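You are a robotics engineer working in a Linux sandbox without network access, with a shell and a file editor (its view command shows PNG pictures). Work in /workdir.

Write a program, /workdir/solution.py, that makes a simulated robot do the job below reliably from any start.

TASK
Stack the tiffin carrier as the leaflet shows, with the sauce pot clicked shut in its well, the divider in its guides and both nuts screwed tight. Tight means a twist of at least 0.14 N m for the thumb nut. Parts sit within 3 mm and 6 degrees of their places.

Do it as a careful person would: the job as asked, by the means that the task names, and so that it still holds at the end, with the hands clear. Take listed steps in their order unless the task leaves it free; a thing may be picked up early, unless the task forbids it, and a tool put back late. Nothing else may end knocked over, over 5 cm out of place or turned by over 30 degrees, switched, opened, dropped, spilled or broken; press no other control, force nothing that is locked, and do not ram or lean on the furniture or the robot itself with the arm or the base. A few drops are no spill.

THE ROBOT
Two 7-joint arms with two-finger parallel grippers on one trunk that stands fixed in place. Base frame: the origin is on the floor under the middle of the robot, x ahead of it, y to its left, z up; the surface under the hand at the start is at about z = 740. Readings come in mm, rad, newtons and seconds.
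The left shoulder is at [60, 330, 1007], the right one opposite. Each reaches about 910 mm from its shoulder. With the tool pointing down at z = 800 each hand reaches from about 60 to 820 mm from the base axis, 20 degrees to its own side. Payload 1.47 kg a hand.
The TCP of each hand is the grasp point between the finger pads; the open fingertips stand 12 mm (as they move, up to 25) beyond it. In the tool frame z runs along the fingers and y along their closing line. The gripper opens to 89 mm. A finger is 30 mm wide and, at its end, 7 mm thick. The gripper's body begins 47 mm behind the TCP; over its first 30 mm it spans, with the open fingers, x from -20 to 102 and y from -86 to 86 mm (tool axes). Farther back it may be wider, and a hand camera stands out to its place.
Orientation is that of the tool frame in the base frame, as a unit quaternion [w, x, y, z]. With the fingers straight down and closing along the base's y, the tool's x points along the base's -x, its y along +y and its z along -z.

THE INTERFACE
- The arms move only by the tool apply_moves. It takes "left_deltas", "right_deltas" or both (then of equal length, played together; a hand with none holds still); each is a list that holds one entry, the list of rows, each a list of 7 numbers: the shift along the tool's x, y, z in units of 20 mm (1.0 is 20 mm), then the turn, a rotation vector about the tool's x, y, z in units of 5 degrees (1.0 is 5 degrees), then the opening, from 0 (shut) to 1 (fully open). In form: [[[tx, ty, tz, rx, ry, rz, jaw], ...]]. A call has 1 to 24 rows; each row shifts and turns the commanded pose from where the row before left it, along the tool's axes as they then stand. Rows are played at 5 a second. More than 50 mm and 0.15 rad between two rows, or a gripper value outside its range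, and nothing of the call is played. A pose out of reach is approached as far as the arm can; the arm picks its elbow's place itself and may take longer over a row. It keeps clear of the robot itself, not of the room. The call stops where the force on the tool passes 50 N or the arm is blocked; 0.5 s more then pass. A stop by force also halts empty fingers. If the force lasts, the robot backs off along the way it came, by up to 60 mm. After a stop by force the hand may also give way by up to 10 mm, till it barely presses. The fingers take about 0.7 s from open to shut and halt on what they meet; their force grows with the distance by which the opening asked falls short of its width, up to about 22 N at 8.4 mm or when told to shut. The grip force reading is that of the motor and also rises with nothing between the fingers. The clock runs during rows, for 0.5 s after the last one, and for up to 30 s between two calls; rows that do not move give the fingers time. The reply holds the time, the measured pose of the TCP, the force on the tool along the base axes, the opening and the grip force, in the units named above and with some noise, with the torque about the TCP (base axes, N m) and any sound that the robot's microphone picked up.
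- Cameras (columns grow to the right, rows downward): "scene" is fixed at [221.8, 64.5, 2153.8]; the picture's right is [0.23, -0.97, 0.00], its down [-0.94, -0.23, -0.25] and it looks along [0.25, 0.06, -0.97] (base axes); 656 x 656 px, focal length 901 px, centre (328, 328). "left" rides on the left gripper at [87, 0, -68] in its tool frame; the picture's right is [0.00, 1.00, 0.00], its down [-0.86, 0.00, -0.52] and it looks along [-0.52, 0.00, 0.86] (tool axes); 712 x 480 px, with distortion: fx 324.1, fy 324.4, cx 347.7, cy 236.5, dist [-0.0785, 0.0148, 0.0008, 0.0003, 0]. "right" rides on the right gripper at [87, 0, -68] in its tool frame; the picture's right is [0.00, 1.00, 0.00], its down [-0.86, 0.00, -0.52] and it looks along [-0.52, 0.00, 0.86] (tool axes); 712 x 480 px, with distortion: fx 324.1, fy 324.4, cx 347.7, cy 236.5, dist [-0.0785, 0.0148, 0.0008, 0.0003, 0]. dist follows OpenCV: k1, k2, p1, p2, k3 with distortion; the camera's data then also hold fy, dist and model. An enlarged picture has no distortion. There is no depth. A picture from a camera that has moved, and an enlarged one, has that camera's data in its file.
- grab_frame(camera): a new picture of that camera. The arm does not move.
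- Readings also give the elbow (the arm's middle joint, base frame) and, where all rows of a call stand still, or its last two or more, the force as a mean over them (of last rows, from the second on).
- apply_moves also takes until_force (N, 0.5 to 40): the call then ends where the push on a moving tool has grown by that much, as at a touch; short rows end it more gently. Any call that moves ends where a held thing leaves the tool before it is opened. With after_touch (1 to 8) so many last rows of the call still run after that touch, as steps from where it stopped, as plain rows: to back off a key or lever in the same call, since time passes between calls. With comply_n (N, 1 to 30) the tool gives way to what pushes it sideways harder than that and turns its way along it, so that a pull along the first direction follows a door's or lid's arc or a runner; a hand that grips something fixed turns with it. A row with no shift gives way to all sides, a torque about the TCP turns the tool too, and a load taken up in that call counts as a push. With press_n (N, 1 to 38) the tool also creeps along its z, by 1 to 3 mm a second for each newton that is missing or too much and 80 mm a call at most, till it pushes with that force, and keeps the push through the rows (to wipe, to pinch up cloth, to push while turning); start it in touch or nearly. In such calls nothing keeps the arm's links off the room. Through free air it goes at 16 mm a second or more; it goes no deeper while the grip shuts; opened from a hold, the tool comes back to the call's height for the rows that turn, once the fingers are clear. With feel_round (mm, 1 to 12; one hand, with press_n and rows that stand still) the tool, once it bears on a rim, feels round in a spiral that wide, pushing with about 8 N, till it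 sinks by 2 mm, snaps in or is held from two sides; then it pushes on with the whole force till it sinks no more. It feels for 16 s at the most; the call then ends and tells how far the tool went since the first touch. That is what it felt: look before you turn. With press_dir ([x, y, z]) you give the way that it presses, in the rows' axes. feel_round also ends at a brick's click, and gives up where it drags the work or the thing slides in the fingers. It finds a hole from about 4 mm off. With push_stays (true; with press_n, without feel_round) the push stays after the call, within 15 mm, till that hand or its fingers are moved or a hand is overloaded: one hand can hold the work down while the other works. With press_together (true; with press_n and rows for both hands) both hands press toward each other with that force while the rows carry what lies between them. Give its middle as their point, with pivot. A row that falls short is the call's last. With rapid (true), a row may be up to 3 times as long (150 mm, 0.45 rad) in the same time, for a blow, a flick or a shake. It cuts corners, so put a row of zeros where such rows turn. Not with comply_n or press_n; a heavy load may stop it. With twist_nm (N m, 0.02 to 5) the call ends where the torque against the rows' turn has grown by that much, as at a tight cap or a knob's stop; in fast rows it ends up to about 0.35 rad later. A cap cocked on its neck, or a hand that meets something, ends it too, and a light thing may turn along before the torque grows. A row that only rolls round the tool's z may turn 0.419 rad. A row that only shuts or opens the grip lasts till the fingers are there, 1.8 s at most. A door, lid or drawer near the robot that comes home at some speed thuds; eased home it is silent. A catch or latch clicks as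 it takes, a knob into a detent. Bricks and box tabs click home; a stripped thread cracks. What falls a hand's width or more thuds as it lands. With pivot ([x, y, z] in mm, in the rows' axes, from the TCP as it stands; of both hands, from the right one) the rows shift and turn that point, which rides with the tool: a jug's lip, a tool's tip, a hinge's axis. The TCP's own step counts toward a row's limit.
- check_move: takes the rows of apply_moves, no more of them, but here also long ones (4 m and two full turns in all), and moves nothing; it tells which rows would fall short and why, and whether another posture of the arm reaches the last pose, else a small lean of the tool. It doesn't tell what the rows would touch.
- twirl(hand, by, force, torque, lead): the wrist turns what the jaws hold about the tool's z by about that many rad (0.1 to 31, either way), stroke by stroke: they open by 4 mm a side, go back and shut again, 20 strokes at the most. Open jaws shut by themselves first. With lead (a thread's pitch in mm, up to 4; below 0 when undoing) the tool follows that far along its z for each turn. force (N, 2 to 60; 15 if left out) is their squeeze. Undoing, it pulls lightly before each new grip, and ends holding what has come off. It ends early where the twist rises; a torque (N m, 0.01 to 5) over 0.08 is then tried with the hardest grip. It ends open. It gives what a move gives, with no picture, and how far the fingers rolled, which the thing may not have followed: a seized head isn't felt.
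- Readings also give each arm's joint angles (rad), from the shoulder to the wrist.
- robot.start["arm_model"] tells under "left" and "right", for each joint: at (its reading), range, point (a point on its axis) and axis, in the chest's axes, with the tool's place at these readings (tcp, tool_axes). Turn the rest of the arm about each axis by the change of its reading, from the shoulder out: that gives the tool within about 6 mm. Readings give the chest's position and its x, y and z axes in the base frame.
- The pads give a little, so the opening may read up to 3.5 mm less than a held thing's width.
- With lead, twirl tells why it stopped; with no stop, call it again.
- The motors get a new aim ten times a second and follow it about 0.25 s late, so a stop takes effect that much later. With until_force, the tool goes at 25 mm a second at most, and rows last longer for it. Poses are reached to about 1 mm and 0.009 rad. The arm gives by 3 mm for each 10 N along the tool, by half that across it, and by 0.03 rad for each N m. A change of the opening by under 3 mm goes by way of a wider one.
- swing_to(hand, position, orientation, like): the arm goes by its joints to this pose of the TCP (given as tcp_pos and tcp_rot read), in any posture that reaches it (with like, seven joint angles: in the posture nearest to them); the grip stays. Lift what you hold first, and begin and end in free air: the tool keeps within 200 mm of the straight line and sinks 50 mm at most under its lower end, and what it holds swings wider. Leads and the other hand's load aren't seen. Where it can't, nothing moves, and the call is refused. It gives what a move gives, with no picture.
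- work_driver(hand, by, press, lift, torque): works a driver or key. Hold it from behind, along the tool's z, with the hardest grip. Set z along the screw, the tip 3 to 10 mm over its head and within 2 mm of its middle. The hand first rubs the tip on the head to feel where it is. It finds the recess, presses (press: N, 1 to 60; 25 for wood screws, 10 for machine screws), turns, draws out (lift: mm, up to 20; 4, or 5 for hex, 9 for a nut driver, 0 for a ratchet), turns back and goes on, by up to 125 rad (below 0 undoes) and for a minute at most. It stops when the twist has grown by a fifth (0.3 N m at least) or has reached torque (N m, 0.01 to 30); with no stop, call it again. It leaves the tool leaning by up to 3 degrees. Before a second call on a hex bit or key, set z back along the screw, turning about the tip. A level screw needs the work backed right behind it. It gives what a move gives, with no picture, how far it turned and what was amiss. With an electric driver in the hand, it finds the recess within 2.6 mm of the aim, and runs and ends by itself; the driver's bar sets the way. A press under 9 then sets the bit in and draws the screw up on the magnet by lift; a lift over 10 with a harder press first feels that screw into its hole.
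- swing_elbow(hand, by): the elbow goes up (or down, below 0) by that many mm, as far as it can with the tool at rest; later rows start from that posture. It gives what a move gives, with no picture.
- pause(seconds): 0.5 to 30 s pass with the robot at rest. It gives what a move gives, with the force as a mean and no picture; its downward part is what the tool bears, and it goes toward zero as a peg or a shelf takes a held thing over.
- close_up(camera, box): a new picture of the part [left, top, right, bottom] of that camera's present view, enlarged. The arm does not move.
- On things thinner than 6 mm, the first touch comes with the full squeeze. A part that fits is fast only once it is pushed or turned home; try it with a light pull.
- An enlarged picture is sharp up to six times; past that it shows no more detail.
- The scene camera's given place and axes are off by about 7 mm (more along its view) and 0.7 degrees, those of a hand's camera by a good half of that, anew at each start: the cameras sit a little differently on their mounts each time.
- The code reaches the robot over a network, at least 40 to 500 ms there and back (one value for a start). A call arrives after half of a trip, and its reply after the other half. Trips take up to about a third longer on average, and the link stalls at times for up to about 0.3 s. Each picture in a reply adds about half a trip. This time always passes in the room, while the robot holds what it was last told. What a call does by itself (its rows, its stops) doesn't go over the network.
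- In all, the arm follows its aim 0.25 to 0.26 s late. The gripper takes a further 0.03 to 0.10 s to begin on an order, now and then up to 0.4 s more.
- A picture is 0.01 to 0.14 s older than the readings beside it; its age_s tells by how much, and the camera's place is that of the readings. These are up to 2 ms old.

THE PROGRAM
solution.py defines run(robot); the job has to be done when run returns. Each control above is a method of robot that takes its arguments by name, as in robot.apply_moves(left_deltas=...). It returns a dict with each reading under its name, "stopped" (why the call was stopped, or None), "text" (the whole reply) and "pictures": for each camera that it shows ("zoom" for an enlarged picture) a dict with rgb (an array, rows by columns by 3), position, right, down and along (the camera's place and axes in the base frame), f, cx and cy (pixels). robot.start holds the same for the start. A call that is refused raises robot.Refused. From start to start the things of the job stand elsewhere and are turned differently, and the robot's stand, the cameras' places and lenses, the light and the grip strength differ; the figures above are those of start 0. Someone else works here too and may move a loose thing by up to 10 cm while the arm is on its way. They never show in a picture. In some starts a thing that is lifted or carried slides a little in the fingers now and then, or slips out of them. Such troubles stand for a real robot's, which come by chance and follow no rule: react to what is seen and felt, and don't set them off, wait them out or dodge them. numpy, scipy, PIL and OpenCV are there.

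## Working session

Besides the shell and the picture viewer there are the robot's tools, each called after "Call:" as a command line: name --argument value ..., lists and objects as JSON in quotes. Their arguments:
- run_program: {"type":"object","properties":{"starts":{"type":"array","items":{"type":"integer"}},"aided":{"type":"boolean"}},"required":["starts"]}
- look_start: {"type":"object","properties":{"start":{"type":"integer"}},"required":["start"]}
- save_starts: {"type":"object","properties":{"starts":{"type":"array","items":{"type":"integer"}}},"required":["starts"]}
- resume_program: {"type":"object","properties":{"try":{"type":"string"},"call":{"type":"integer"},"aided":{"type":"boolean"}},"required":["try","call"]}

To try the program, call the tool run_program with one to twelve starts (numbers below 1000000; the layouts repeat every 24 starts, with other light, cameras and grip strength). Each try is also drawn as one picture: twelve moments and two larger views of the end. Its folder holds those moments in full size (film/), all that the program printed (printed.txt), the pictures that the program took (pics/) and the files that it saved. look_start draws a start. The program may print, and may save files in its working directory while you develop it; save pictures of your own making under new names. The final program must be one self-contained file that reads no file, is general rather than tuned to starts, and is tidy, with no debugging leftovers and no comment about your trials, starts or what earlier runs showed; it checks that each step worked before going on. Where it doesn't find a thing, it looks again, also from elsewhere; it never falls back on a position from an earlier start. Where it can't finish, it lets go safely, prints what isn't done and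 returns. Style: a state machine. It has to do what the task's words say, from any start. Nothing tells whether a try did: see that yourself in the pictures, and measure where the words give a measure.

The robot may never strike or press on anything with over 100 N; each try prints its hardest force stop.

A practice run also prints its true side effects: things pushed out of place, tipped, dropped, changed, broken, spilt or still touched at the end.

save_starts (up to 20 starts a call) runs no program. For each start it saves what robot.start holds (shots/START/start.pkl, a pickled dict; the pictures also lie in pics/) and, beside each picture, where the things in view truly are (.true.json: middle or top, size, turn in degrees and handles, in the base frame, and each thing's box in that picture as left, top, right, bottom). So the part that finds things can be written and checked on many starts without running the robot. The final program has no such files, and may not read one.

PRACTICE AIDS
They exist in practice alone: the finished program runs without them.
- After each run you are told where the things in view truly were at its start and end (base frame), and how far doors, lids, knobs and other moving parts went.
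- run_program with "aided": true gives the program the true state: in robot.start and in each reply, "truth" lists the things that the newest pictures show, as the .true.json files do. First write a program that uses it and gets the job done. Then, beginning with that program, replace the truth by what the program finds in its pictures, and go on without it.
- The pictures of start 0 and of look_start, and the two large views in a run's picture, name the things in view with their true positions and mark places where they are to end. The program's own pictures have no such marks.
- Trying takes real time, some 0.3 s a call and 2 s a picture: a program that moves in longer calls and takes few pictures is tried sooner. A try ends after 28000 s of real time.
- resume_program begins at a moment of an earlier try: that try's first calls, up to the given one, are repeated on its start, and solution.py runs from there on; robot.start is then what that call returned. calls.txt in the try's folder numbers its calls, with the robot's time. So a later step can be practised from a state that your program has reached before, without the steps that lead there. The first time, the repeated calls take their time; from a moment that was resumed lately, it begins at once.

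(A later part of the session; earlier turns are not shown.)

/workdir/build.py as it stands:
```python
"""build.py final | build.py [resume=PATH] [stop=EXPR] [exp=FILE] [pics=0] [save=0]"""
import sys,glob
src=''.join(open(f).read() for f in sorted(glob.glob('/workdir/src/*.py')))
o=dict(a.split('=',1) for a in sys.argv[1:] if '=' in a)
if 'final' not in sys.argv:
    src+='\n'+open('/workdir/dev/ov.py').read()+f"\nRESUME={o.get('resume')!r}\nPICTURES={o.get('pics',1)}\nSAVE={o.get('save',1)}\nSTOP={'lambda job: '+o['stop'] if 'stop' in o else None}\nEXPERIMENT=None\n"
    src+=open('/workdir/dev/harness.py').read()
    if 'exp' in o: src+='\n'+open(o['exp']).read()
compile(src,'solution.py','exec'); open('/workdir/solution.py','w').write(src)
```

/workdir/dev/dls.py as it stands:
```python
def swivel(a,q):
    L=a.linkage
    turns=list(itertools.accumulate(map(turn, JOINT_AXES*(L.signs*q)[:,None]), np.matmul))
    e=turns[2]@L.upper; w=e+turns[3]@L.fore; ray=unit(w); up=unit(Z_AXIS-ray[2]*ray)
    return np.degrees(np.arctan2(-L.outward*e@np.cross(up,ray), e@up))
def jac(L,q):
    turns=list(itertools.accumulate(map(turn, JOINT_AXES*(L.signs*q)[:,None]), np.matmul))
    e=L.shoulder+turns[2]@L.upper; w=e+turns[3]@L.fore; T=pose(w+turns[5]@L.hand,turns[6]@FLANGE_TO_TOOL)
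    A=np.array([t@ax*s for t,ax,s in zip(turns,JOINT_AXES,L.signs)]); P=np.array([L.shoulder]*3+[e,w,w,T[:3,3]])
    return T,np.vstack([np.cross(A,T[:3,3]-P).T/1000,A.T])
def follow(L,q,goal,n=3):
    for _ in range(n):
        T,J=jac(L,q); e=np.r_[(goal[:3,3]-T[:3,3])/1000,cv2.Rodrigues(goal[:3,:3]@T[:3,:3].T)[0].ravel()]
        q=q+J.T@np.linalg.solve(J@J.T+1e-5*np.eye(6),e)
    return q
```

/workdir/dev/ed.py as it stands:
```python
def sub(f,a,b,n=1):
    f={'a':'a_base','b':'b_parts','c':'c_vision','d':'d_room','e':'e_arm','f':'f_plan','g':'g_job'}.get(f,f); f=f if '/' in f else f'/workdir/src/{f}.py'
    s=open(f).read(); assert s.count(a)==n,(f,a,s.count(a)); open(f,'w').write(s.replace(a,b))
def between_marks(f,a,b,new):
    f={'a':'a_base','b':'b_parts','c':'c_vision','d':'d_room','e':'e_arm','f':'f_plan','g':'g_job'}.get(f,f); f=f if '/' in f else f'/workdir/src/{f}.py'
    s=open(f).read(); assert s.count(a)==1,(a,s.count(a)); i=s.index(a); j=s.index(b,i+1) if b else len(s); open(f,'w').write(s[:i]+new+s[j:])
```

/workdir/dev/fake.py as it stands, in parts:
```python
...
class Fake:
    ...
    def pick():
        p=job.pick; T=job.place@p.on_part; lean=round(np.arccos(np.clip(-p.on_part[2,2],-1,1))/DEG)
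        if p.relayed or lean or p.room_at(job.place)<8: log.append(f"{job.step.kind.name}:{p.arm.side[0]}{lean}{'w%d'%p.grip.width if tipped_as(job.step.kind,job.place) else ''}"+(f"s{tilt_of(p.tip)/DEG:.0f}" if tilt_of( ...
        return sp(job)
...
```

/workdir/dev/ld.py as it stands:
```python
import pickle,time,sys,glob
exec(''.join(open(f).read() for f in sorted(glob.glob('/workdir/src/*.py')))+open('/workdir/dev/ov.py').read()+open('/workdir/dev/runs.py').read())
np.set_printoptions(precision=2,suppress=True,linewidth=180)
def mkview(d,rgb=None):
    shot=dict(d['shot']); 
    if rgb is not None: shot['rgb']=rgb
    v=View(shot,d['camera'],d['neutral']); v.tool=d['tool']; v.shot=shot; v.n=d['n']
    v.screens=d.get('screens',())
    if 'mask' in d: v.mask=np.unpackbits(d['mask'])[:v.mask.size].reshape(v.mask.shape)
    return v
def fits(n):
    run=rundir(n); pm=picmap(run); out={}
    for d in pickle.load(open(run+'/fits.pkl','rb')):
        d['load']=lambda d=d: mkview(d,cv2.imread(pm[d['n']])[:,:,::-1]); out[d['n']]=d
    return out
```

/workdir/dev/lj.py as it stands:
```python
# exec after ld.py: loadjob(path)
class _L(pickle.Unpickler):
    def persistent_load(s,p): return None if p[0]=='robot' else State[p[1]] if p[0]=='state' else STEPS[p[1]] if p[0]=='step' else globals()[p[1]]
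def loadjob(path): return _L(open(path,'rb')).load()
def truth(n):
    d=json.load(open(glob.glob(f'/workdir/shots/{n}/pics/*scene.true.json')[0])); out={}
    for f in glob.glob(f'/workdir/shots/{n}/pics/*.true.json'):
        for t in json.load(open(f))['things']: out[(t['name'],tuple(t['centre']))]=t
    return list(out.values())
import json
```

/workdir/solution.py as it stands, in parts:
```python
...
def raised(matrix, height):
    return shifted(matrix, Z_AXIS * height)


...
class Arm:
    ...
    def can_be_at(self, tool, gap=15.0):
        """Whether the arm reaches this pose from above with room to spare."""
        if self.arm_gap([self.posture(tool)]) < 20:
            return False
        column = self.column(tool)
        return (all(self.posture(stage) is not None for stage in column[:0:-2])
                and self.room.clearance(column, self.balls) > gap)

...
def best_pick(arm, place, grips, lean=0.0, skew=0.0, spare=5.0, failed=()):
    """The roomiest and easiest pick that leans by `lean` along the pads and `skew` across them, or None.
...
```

Call:
run_program --starts '[179,111,176]' --aided true

```text
start 179: the program ran to its end; ended at 1017 s after 625 calls; force stops 0; side effects: none; picture: runs/038_start179/film.png
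truly, at the start (base frame, mm): tiffin frame middle [652.0, 139.0, 832.0], turned -85.0 degrees; green tiffin tin middle [487.0, 355.0, 762.0], turned 176.0 degrees; yellow tiffin tin middle [730.0, 323.0, 762.0], turned 177.0 degrees; pink tiffin tin middle [493.0, -120.0, 762.0], turned -160.0 degrees; divider middle [755.0, 191.0, 761.0], turned -89.0 degrees; sauce pot middle [501.0, 170.0, 752.0], turned 36.0 degrees; tiffin lid middle [683.0, -58.0, 752.0], turned -158.0 degrees; tiffin handle middle [854.0, -163.0, 761.0], turned -163.0 degrees; sauce pot stopper middle [819.0, 146.0, 747.0], turned 157.0 degrees; thumb nut middle [575.0, 18.0, 748.0], turned -120.0 degrees; thumb nut middle [548.0, 106.0, 748.0], turned -14.0 degrees; pink hood middle [560.0, -255.0, 763.0], turned -90.0 degrees; teal hood middle [645.0, -255.0, 763.0], turned -90.0 degrees; pink collar middle [560.0, -340.0, 749.0], turned -90.0 degrees; yellow hood middle [730.0, -255.0, 763.0], turned -90.0 degrees; teal collar middle [645.0, -340.0, 749.0], turned -90.0 degrees
truly, at the end (base frame, mm): tiffin frame middle [652.0, 139.0, 832.0], turned -85.0 degrees; green tiffin tin middle [487.0, 355.0, 762.0], turned 176.0 degrees; yellow tiffin tin middle [730.0, 323.0, 762.0], turned 177.0 degrees; pink tiffin tin middle [493.0, -120.0, 762.0], turned -160.0 degrees; divider middle [755.0, 191.0, 761.0], turned -89.0 degrees; sauce pot middle [501.0, 170.0, 752.0], turned 36.0 degrees; tiffin lid middle [683.0, -58.0, 752.0], turned -158.0 degrees; tiffin handle middle [854.0, -163.0, 761.0], turned -163.0 degrees; sauce pot stopper middle [819.0, 146.0, 747.0], turned 157.0 degrees; thumb nut middle [399.0, 40.0, 752.0], turned -180.0 degrees; thumb nut middle [548.0, 106.0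, 748.0], turned -14.0 degrees; pink baby bottle middle [560.0, -425.0, 796.0], turned -90.0 degrees
.0, 90)
!!  pick nut est [399.3  48.3 752.5] yaw 0 tilt 90 true ([399.0, 40.0, 752.0], -180.0, 90)
!!  pick nut est [399.1  47.9 752.5] yaw 0 tilt 90 true ([399.0, 39.0, 752.0], -180.0, 90)
!!  pick nut est [400.   47.7 752.5] yaw 0 tilt 90 true ([400.0, 39.0, 752.0], -180.0, 90)
!! END nut GIVE_UP

start 111: the program ran to its end; ended at 453 s after 304 calls; force stops 0; side effects: none; picture: runs/038_start111/film.png
truly, at the start (base frame, mm): tiffin frame middle [628.0, 163.0, 832.0], turned -91.0 degrees; green tiffin tin middle [570.0, 350.0, 762.0], turned -90.0 degrees; yellow tiffin tin middle [758.0, 357.0, 762.0], turned -94.0 degrees; pink tiffin tin middle [434.0, 2.0, 762.0], turned 146.0 degrees; divider middle [784.0, 160.0, 761.0], turned -77.0 degrees; sauce pot middle [436.0, 288.0, 752.0], turned -167.0 degrees; tiffin lid middle [681.0, -16.0, 752.0], turned -12.0 degrees; tiffin handle middle [723.0, -176.0, 761.0], turned -16.0 degrees; sauce pot stopper middle [437.0, 210.0, 747.0], turned 147.0 degrees; thumb nut middle [517.0, 217.0, 748.0], turned -74.0 degrees; thumb nut middle [656.0, 283.0, 748.0], turned -173.0 degrees; pink hood middle [560.0, -255.0, 763.0], turned -90.0 degrees; teal hood middle [645.0, -255.0, 763.0], turned -90.0 degrees; pink collar middle [560.0, -340.0, 749.0], turned -90.0 degrees; yellow hood middle [730.0, -255.0, 763.0], turned -90.0 degrees; teal collar middle [645.0, -340.0, 749.0], turned -90.0 degrees
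truly, at the end (base frame, mm): tiffin frame middle [628.0, 163.0, 832.0], turned -91.0 degrees; green tiffin tin middle [570.0, 350.0, 762.0], turned -90.0 degrees; yellow tiffin tin middle [758.0, 357.0, 762.0], turned -94.0 degrees; pink tiffin tin middle [434.0, 2.0, 762.0], turned 146.0 degrees; divider middle [784.0, 160.0, 761.0], turned -77.0 degrees; sauce pot middle [436.0, 288.0, 752.0], turned -167.0 degrees; tiffin lid middle [681.0, -16.0, 752.0], turned -12.0 degrees; tiffin handle middle [723.0, -176.0, 761.0], turned -16.0 degrees; sauce pot stopper middle [437.0, 210.0, 747.0], turned 147.0 degrees; thumb nut middle [540.0, -100.0, 748.0], turned 170.0 degrees; thumb nut middle [656.0, 283.0, 748.0], turned -173.0 degrees; pink baby bottle middle [560.0, -425.0, 796.0], turned -90.0 degrees; pink collar middle [560.0, -340.0, 749.0], turned -90.0 degrees

!!  pick nut est [ 559.5 -100.6  757. ] yaw 90 tilt 180 true ([560.0, -101.0, 748.0], -108.0, 180)
!!  pick nut est [536.8 -87.1 752.5] yaw 151 tilt 90 true ([541.0, -81.0, 753.0], 151.0, 90)
!!  pick nut est [539.6 -99.9 740. ] yaw 45 tilt 0 true ([540.0, -100.0, 748.0], 170.0, 0)
!! END nut PICK

start 176: the program ran to its end; ended at 499 s after 357 calls; force stops 0; side effects: none; picture: runs/038_start176/film.png
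truly, at the start (base frame, mm): tiffin frame middle [634.0, 153.0, 832.0], turned -93.0 degrees; green tiffin tin middle [583.0, 382.0, 762.0], turned -82.0 degrees; yellow tiffin tin middle [755.0, 386.0, 762.0], turned -5.0 degrees; pink tiffin tin middle [520.0, -119.0, 762.0], turned 95.0 degrees; divider middle [755.0, 126.0, 761.0], turned -75.0 degrees; sauce pot middle [497.0, 188.0, 752.0], turned -116.0 degrees; tiffin lid middle [702.0, -34.0, 752.0], turned 81.0 degrees; tiffin handle middle [869.0, -212.0, 761.0], turned -8.0 degrees; sauce pot stopper middle [492.0, 95.0, 747.0], turned 28.0 degrees; thumb nut middle [411.0, 176.0, 748.0], turned -103.0 degrees; thumb nut middle [451.0, 36.0, 748.0], turned -10.0 degrees; pink hood middle [560.0, -255.0, 763.0], turned -90.0 degrees
truly, at the end (base frame, mm): tiffin frame middle [634.0, 153.0, 832.0], turned -93.0 degrees; green tiffin tin middle [583.0, 382.0, 762.0], turned -82.0 degrees; yellow tiffin tin middle [755.0, 386.0, 762.0], turned -5.0 degrees; pink tiffin tin middle [520.0, -119.0, 762.0], turned 95.0 degrees; divider middle [755.0, 126.0, 761.0], turned -75.0 degrees; sauce pot middle [497.0, 188.0, 752.0], turned -116.0 degrees; tiffin lid middle [702.0, -34.0, 752.0], turned 81.0 degrees; tiffin handle middle [869.0, -212.0, 761.0], turned -8.0 degrees; sauce pot stopper middle [492.0, 95.0, 747.0], turned 28.0 degrees; thumb nut middle [411.0, 176.0, 748.0], turned -103.0 degrees; thumb nut middle [440.0, 400.0, 748.0], turned 100.0 degrees; pink collar middle [560.0, -340.0, 749.0], turned -90.0 degrees
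 found nut est [445.9 374.2 745. ] yaw 18 tilt 49 true ([448.0, 368.0, 750.0], -39.0, 49)
!! no relay
!!  pick nut est [446.1 374.2 745. ] yaw 18 tilt 49 true ([448.0, 368.0, 750.0], -39.0, 49)
!!  pick nut est [439.3 399.7 740. ] yaw 90 tilt 0 true ([440.0, 400.0, 748.0], 100.0, 0)
!! END nut PICK
```

```bash
cd /workdir; grep -E '^!!| PICK' runs/038_start179/out.txt | cut -c1-170 | tail -40; grep -n "def free_place" -A62 src/f_plan.py
```

```text
 PICK left lean 20 skew 0 at [574.86  18.89 775.77] heading 135 gap 19.2 relay [575.26  18.49]
!!  found nut est [471.4  53.9 752.5] yaw -67 tilt 90 true ([463.0, 50.0, 753.0], 113.0, 90)
!!  found nut est [471.3  54.  752.5] yaw -67 tilt 90 true ([463.0, 50.0, 753.0], 113.0, 90)
 PICK left lean 90 skew 0 at [460.27  49.38 767.66] heading 23 gap 36.7 relay [471.33  54.03]
!!  found nut est [439.3  49.1 752.5] yaw 0 tilt 90 true ([439.0, 40.0, 752.0], 180.0, 90)
 PICK left lean 116 skew 0 at [439.3   54.13 770.69] heading 90 gap 23.0 relay [439.28  49.09]
!!  pick nut est [400.2  80.3 757. ] yaw 120 tilt 180 true ([401.0, 80.0, 748.0], 125.0, 180)
 PICK left lean 116 skew 0 at [392.9   67.63 766.51] heading 60 gap 53.1 relay [400.   71.5]
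!!  pick nut est [400.5  72.2 752.5] yaw -179 tilt 90 true ([400.0, 80.0, 753.0], 1.0, 90)
 PICK left lean 64 skew 0 at [400.1   98.23 770.69] heading 91 gap 27.5 relay [400.  80.]
!!  pick nut est [399.6  81.9 740. ] yaw 90 tilt 0 true ([400.0, 81.0, 748.0], -14.0, 0)
!! END nut PICK
!!  found nut est [399.4  81.8 740. ] yaw 90 tilt 0 true ([400.0, 81.0, 748.0], -14.0, 0)
 PICK left lean 20 skew 0 at [400.01  81.77 775.77] heading 0 gap 15.9 relay [399.44  81.77]
!!  found nut est [425.2 104.7 752.5] yaw -52 tilt 90 true ([419.0, 99.0, 753.0], -51.0, 90)
!!  found nut est [425.3 104.6 752.5] yaw -52 tilt 90 true ([419.0, 99.0, 753.0], -51.0, 90)
 PICK left lean 90 skew 0 at [415.85  97.17 767.66] heading 38 gap 36.7 relay [425.26 104.62]
!!  found nut est [433.5  49.7 752.5] yaw 0 tilt 90 true ([434.0, 41.0, 753.0], 180.0, 90)
 PICK left lean 116 skew 0 at [433.53  54.7  770.69] heading 90 gap 31.0 relay [433.53  49.66]
!! slid nut PICK [0.9 0.1 0.3] [ 0.1 -3.7  0.3]
!!  pick nut est [400.6  39.9 757. ] yaw -150 tilt 180 true ([401.0, 40.0, 748.0], -146.0, 180)
 PICK left lean 116 skew 0 at [393.29  27.2  766.51] heading 60 gap 31.6 relay [400.   31.5]
!! TROUBLE state_set_down the left arm refused a move: it found no way there; nothing moved
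!!  pick nut est [404.5  48.9 752.5] yaw 1 tilt 90 true ([405.0, 40.0, 753.0], 1.0, 90)
 PICK left lean 90 skew 0 at [404.62  40.36 767.8 ] heading 1 gap 55.4 relay [399.91  48.5 ]
!!  pick nut est [394.1  48.7 752.5] yaw 0 tilt 90 true ([394.0, 40.0, 753.0], 180.0, 90)
 PICK left lean 90 skew 0 at [394.15  40.19 767.8 ] heading 0 gap 61.1 relay [400.   48.5]
!!  pick nut est [398.9  49.8 752.5] yaw 0 tilt 90 true ([399.0, 41.0, 752.0], -180.0, 90)
 PICK left lean 90 skew 0 at [398.99  41.3  767.8 ] heading 0 gap 58.2 relay [399.95  48.5 ]
!!  pick nut est [398.6  49.4 752.5] yaw 0 tilt 90 true ([399.0, 41.0, 752.0], -180.0, 90)
 PICK left lean 90 skew 0 at [398.69  40.88 767.8 ] heading 0 gap 58.2 relay [399.94  48.5 ]
!!  pick nut est [399.2  49.  752.5] yaw 0 tilt 90 true ([399.0, 40.0, 752.0], -180.0, 90)
 PICK left lean 90 skew 0 at [399.23  40.53 767.8 ] heading 0 gap 58.2 relay [399.96  48.5 ]
!!  pick nut est [399.3  48.3 752.5] yaw 0 tilt 90 true ([399.0, 40.0, 752.0], -180.0, 90)
 PICK left lean 90 skew 0 at [399.33  39.8  767.8 ] heading 0 gap 58.2 relay [399.96  48.5 ]
!!  pick nut est [399.1  47.9 752.5] yaw 0 tilt 90 true ([399.0, 39.0, 752.0], -180.0, 90)
 PICK left lean 90 skew 0 at [399.1   39.43 767.8 ] heading 0 gap 58.2 relay [399.95  48.5 ]
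!!  pick nut est [400.   47.7 752.5] yaw 0 tilt 90 true ([400.0, 39.0, 752.0], -180.0, 90)
 PICK left lean 90 skew 0 at [400.02  39.2  767.8 ] heading 0 gap 58.2 relay [399.96  48.5 ]
!! END nut GIVE_UP
93:def free_place(pick, assembler, kind, place, failed):
94-    """A spot near `place` where this pick can set the part down and the assembling arm can take it, or None."""
95-    leftmost = 420 if pick.arm is assembler else RIGHT_ARM_RANGE
96-    points = grid_points((380, 720), (-160, leftmost), TABLE_Z, 20).reshape(-1, 3)
97-    width = assembler.room.free_round(points) - min(kind.radius, 60)
98-    span = np.linalg.norm((points - assembler.linkage.shoulder)[:, :2], axis=1)
99-    merit = np.minimum(width, 45) - np.linalg.norm(points - place[:3, 3], axis=1) / 10
100-    merit[(width < 10) | (span > 660)] = -np.inf
101-    lay, grips, lean, spin = level_pose, kind.grips[:1], 0.0, np.eye(4)
102-    lying = tipped_as(kind, place)
103-    if lying and pick.grip is lying.righting:
104-        lying = lying.then
105-        if lying:
106-            # The quarter turn is made about the closing line, wherever round the part that lies.
107-            spin = level_pose((0, 0, 0), -np.arctan2(pick.on_part[1, 1], pick.on_part[0, 1]))
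108-    if lying:
109-        lay, grips, lean = lying.at, [lying.righting], lying.lean * DEG
110-    for index in np.argsort(-merit)[:min(120, np.isfinite(merit).sum())]:
111-        for swerve in sorted(range(-180, 180, 30), key=abs):
112-            laid = lay(points[index], yaw_of(place) + swerve * DEG)
113-            target, tool = laid @ spin, laid @ spin @ pick.on_part
114-            if (assembler.room.free_round(moved(target, kind.outline)).min() > 7 and pick.room_at(target) > 6
115-                    and pick.arm.can_be_at(raised(tool, 60), -np.inf) and best_pick(assembler, laid, grips, lean)
116-                    and not any(alike(tool, other, 50, 20 * DEG) for other in failed)):
117-                return target
118-    return None
119-
120-
121-def seats(step, base):
122-    """All poses at which a step's part sits right on the thing at `base`."""
123-    middle = moved(level_pose(base[:3, 3], yaw_of(base)), [step.x, 0, 0])
124-    turns = np.arange(24) * 15 * DEG if step.kind.round else (0, np.pi)
125-    return [level_pose([*middle[:2], TABLE_Z + step.z], yaw_of(base) + step.yaw + extra) for extra in turns]
126-
127-
128-def seat_like(step, base, like):
129-    """The seat on the thing at `base` that is turned most like a given one."""
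130-    return min(seats(step, base), key=lambda seat: abs(wrap(yaw_of(seat) - yaw_of(like))))
131-
132-
133-def over_posts(seat, load):
134-    """The tool's pose that holds its load straight over a seat, clear of the posts and the handle."""
135-    height = HANDLE_Z + HANDLE.height + 10 if load.kind is NUT else POST_TOP + 14
136-    return raised(seat, TABLE_Z + height - seat[2, 3]) @ inverse(load.hold)
137-
138-
139-def best_seat(arm, step, base):
140-    """The seat that leaves the hand most room beside the posts."""
141-    rated = []
142-    for seat in seats(step, base):
143-        tool, top = seat @ inverse(arm.load.hold), over_posts(seat, arm.load)
144-        comfort = min(ease(arm, tool), ease(arm, top))
145-        if comfort > -np.inf:
146-            way = [between(tool, top, share) for share in np.linspace(0, 1, 12)]
147-            gap = np.inf if step.kind is NUT else arm.room.clearance(
148-                way, hand_balls(arm.load.width + RELEASE), loose=False, lowest_pillar=TABLE_Z + POST_TOP - 1)
149-            if gap > 1:
150-                rated.append((comfort + min(gap, 15), seat))
151-    if not rated:
152-        raise Trouble(f'the hand cannot bring the {step.kind.name} to its seat as it holds it')
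153-    return max(rated, key=lambda entry: entry[0])[1]
154-
155-
```

```bash
cd /workdir; grep -n "failed" src/*.py; grep -n "def best_pick" -A55 src/f_plan.py
```

```text
src/f_plan.py:54:def best_pick(arm, place, grips, lean=0.0, skew=0.0, spare=5.0, failed=()):
src/f_plan.py:57:    It leaves `spare` mm round the arm and of its reach, and is unlike the tool poses that `failed`.
src/f_plan.py:65:                    and not any(alike(tool, other, 10, 20 * DEG) for other in failed)):
src/f_plan.py:70:def picks(left, right, kind, place, failed):
src/f_plan.py:87:        pick = best_pick(arm, place, grips, lean * DEG, skew * DEG, spare, failed)
src/f_plan.py:93:def free_place(pick, assembler, kind, place, failed):
src/f_plan.py:116:                    and not any(alike(tool, other, 50, 20 * DEG) for other in failed)):
src/g_job.py:50:        self.failed = []
src/g_job.py:74:            self.failed.append((self.place if self.state is State.PICK else self.spot) @ self.pick.on_part)
src/g_job.py:87:        self.troubles, self.set_downs, self.failed, self.astray = 0, 0, [], None
src/g_job.py:275:        self.spot = self.place if kind is DIVIDER else free_place(self.pick, self.left, kind, self.place, self.failed)
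src/g_job.py:361:        for self.pick in picks(self.left, self.right, kind, self.place, self.failed):
54:def best_pick(arm, place, grips, lean=0.0, skew=0.0, spare=5.0, failed=()):
55-    """The roomiest and easiest pick that leans by `lean` along the pads and `skew` across them, or None.
56-
57-    It leaves `spare` mm round the arm and of its reach, and is unlike the tool poses that `failed`.
58-    """
59-    rated = []
60-    for grip, roll in itertools.product(grips, {skew, -skew}):
61-        tip = pose((0, 0, 6)) @ pose(rotation=turn(X_AXIS * roll)) @ pose((0, 0, -6))
62-        for pick in (Pick(arm, grip, tip @ on_part, tip) for on_part in grip.tools(lean)):
63-            tool, gap = place @ pick.on_part, pick.room_at(place)
64-            if (gap > spare and arm.linkage.stretch(tool) < LONGEST_REACH - spare
65-                    and not any(alike(tool, other, 10, 20 * DEG) for other in failed)):
66-                rated.append((ease(arm, tool) + min(gap, 15), pick))
67-    return max(rated, key=lambda entry: entry[0])[1] if rated else None
68-
69-
70-def picks(left, right, kind, place, failed):
71-    """The ways to take a part, the plainest first.
72-
73-    The divider does not stand by itself, so the left hand leans as far as it must to take it.
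74-    A part that has tipped over is taken so that it can be stood up, or else laid better first.
75-    """
76-    arms = (left, right) if place[1, 3] < RIGHT_ARM_REACH else (left,)
77-    tipped = tipped_as(kind, place)
78-    if kind is DIVIDER:
79-        tries = [(left, kind.grips, lean, skew, False) for skew in (0, 2, 4, 6, 9, 12, 16) for lean in (0, 10, 20, 30)]
80-    elif tipped:
81-        tries = [(arm, [tipped.righting], tipped.lean, 0, True) for arm in arms]
82-        tries += [(arm, tipped.grips, lean, 0, True) for lean in LEANS for arm in arms]
83-    else:
84-        tries = [(left, kind.grips[:1], 0, 0, False)]
85-        tries += [(arm, kind.grips, lean, 0, True) for lean in LEANS for arm in arms]
86-    for spare, (arm, grips, lean, skew, relayed) in itertools.product((4.0, 0.0), tries):
87-        pick = best_pick(arm, place, grips, lean * DEG, skew * DEG, spare, failed)
88-        if pick is not None:
89-            pick.relayed = relayed
90-            yield pick
91-
92-
93-def free_place(pick, assembler, kind, place, failed):
94-    """A spot near `place` where this pick can set the part down and the assembling arm can take it, or None."""
95-    leftmost = 420 if pick.arm is assembler else RIGHT_ARM_RANGE
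96-    points = grid_points((380, 720), (-160, leftmost), TABLE_Z, 20).reshape(-1, 3)
97-    width = assembler.room.free_round(points) - min(kind.radius, 60)
98-    span = np.linalg.norm((points - assembler.linkage.shoulder)[:, :2], axis=1)
99-    merit = np.minimum(width, 45) - np.linalg.norm(points - place[:3, 3], axis=1) / 10
100-    merit[(width < 10) | (span > 660)] = -np.inf
101-    lay, grips, lean, spin = level_pose, kind.grips[:1], 0.0, np.eye(4)
102-    lying = tipped_as(kind, place)
103-    if lying and pick.grip is lying.righting:
104-        lying = lying.then
105-        if lying:
106-            # The quarter turn is made about the closing line, wherever round the part that lies.
107-            spin = level_pose((0, 0, 0), -np.arctan2(pick.on_part[1, 1], pick.on_part[0, 1]))
108-    if lying:
109-        lay, grips, lean = lying.at, [lying.righting], lying.lean * DEG
```

```bash
cd /workdir; python3 - <<'E'
exec(open('/workdir/dev/ed.py').read())
sub('f', """                    and pick.arm.can_be_at(raised(tool, 60), -np.inf) and best_pick(assembler, laid, grips, lean)
""", """                    and pick.arm.can_be_at(raised(tool, 60), -np.inf)
                    and best_pick(assembler, laid, grips, lean, failed=failed)
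""")
E
python3 build.py final; awk 'length>120' solution.py; wc -l solution.py; python3 -m pyflakes solution.py 2>&1 | head; diff dev/final_v12.py solution.py
```

```text
2308 solution.py
python3.13: No module named pyflakes
130c130
< BOSS_RADIUS, THREAD_RUN = 6.5, 6.7
---
> BOSS_RADIUS, THREAD_RUN = 7.0, 6.7
223a224,225
>     if not from_the_side(-eye):
>         return [*cylinder(eye * [1, 1, -1], 12.5, 17, 7, 'gold'), arc(BOSS_RADIUS, 0, 'any'), arc(4.1, 0, 'any', 14)]
320,321c322,324
< def all_round(width, tips):
<     return Grip(width, tips, tuple((0, 0, heading) for heading in np.arange(24) * 15 * DEG))
---
> def all_round(width, tips, tipped=0.0, ahead=0.0):
>     spots = [(ahead * np.cos(heading), ahead * np.sin(heading), heading) for heading in np.arange(24) * 15 * DEG]
>     return Grip(width, tips, tuple(spots), tipped)
374c377,378
<     its coloured body. With the grip `righting` it can be stood up; with `grips` it stays lying.
---
>     its coloured body. With `grips` it stays as it lies. With the grip `righting`, at this `lean`, it can be
>     given a quarter turn, after which it stands, or lies as `then` says.
380a385,386
>     lean: float = -26.0
>     then: 'Tipped' = None
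388a395,399
> NUT_ON_EDGE = Tipped(QUARTER, 12.5, 8.5, NUT_RIGHTING,
>                      (across(25, -10, QUARTER, -12, QUARTER), across(17, -10, 0, -8.5, QUARTER)))
> NUT_ASLANT = Tipped(49 * DEG, 5.0, 8.5, NUT_RIGHTING, (across(25, -2.5, QUARTER, -9, 49 * DEG),))
> NUT_UPSIDE_DOWN = Tipped(np.pi, 17.0, 0.0, all_round(25, -15, np.pi, 4), (all_round(25, -15, np.pi),),
>                          lean=64.0, then=NUT_ON_EDGE)
392,394c403
<     NUT: [Tipped(QUARTER, 12.5, 8.5, NUT_RIGHTING,
<                  (across(25, -10, QUARTER, -12, QUARTER), across(17, -10, 0, -8.5, QUARTER))),
<           Tipped(49 * DEG, 5.0, 8.5, NUT_RIGHTING, (across(25, -2.5, QUARTER, -9, 49 * DEG),))],
---
>     NUT: [NUT_ON_EDGE, NUT_ASLANT, NUT_UPSIDE_DOWN],
896a906,911
> def shows_boss(view, point):
>     """Whether the nut at this point shows its boss; from above, nothing else tells that it lies upside down."""
>     place = fit_level(view, NUT, NUT_UPSIDE_DOWN.at(point, 0), 5)[0]
>     return clarity(view, lambda eye: [arc(BOSS_RADIUS, 0, 'any')], place) > 1
> 
> 
1515d1529
< RIGHTING_LEAN = -26
1589c1603
<         tries = [(arm, [tipped.righting], RIGHTING_LEAN, 0, True) for arm in arms]
---
>         tries = [(arm, [tipped.righting], tipped.lean, 0, True) for arm in arms]
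1609,1612c1623,1631
<     lay, grips, lean = level_pose, kind.grips[:1], 0.0
<     tipped = tipped_as(kind, place)
<     if tipped and pick.grip in tipped.grips:
<         lay, grips, lean = tipped.at, [tipped.righting], RIGHTING_LEAN * DEG
---
>     lay, grips, lean, spin = level_pose, kind.grips[:1], 0.0, np.eye(4)
>     lying = tipped_as(kind, place)
>     if lying and pick.grip is lying.righting:
>         lying = lying.then
>         if lying:
>             # The quarter turn is made about the closing line, wherever round the part that lies.
>             spin = level_pose((0, 0, 0), -np.arctan2(pick.on_part[1, 1], pick.on_part[0, 1]))
>     if lying:
>         lay, grips, lean = lying.at, [lying.righting], lying.lean * DEG
1615,1616c1634,1635
<             target = lay(points[index], yaw_of(place) + swerve * DEG)
<             tool = target @ pick.on_part
---
>             laid = lay(points[index], yaw_of(place) + swerve * DEG)
>             target, tool = laid @ spin, laid @ spin @ pick.on_part
1618c1637,1638
<                     and pick.arm.can_be_at(raised(tool, 60), -np.inf) and best_pick(assembler, target, grips, lean)
---
>                     and pick.arm.can_be_at(raised(tool, 60), -np.inf)
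>                     and best_pick(assembler, laid, grips, lean, failed=failed)
1804a1825,1826
>         if any_way and kind is NUT and shows_boss(view, place[:3, 3]):
>             agreement = 0.0
```

```bash
cd /workdir; cp solution.py dev/final_v13.py; (time timeout 100 python3 dev/fake.py 3) 2>&1 | tail -8; cmp solution.py dev/final_v13.py
```

```text
3 done 10 t1378 calls 695 pics 180 cpu 15 lid:r0Rg67 handle:r30Rg26
       arm 46 l ALIGN3 [ 697.  379. 1025.] | limit 24 l FIND_P9 [ 373.  183. 1018.] | sw 13 l ALIGN0 [561. 154. 987.] | wall 46 l ALIGN3 [ 697.  379. 1025.]

real	0m15.336s
user	0m15.308s
sys	0m0.098s
```

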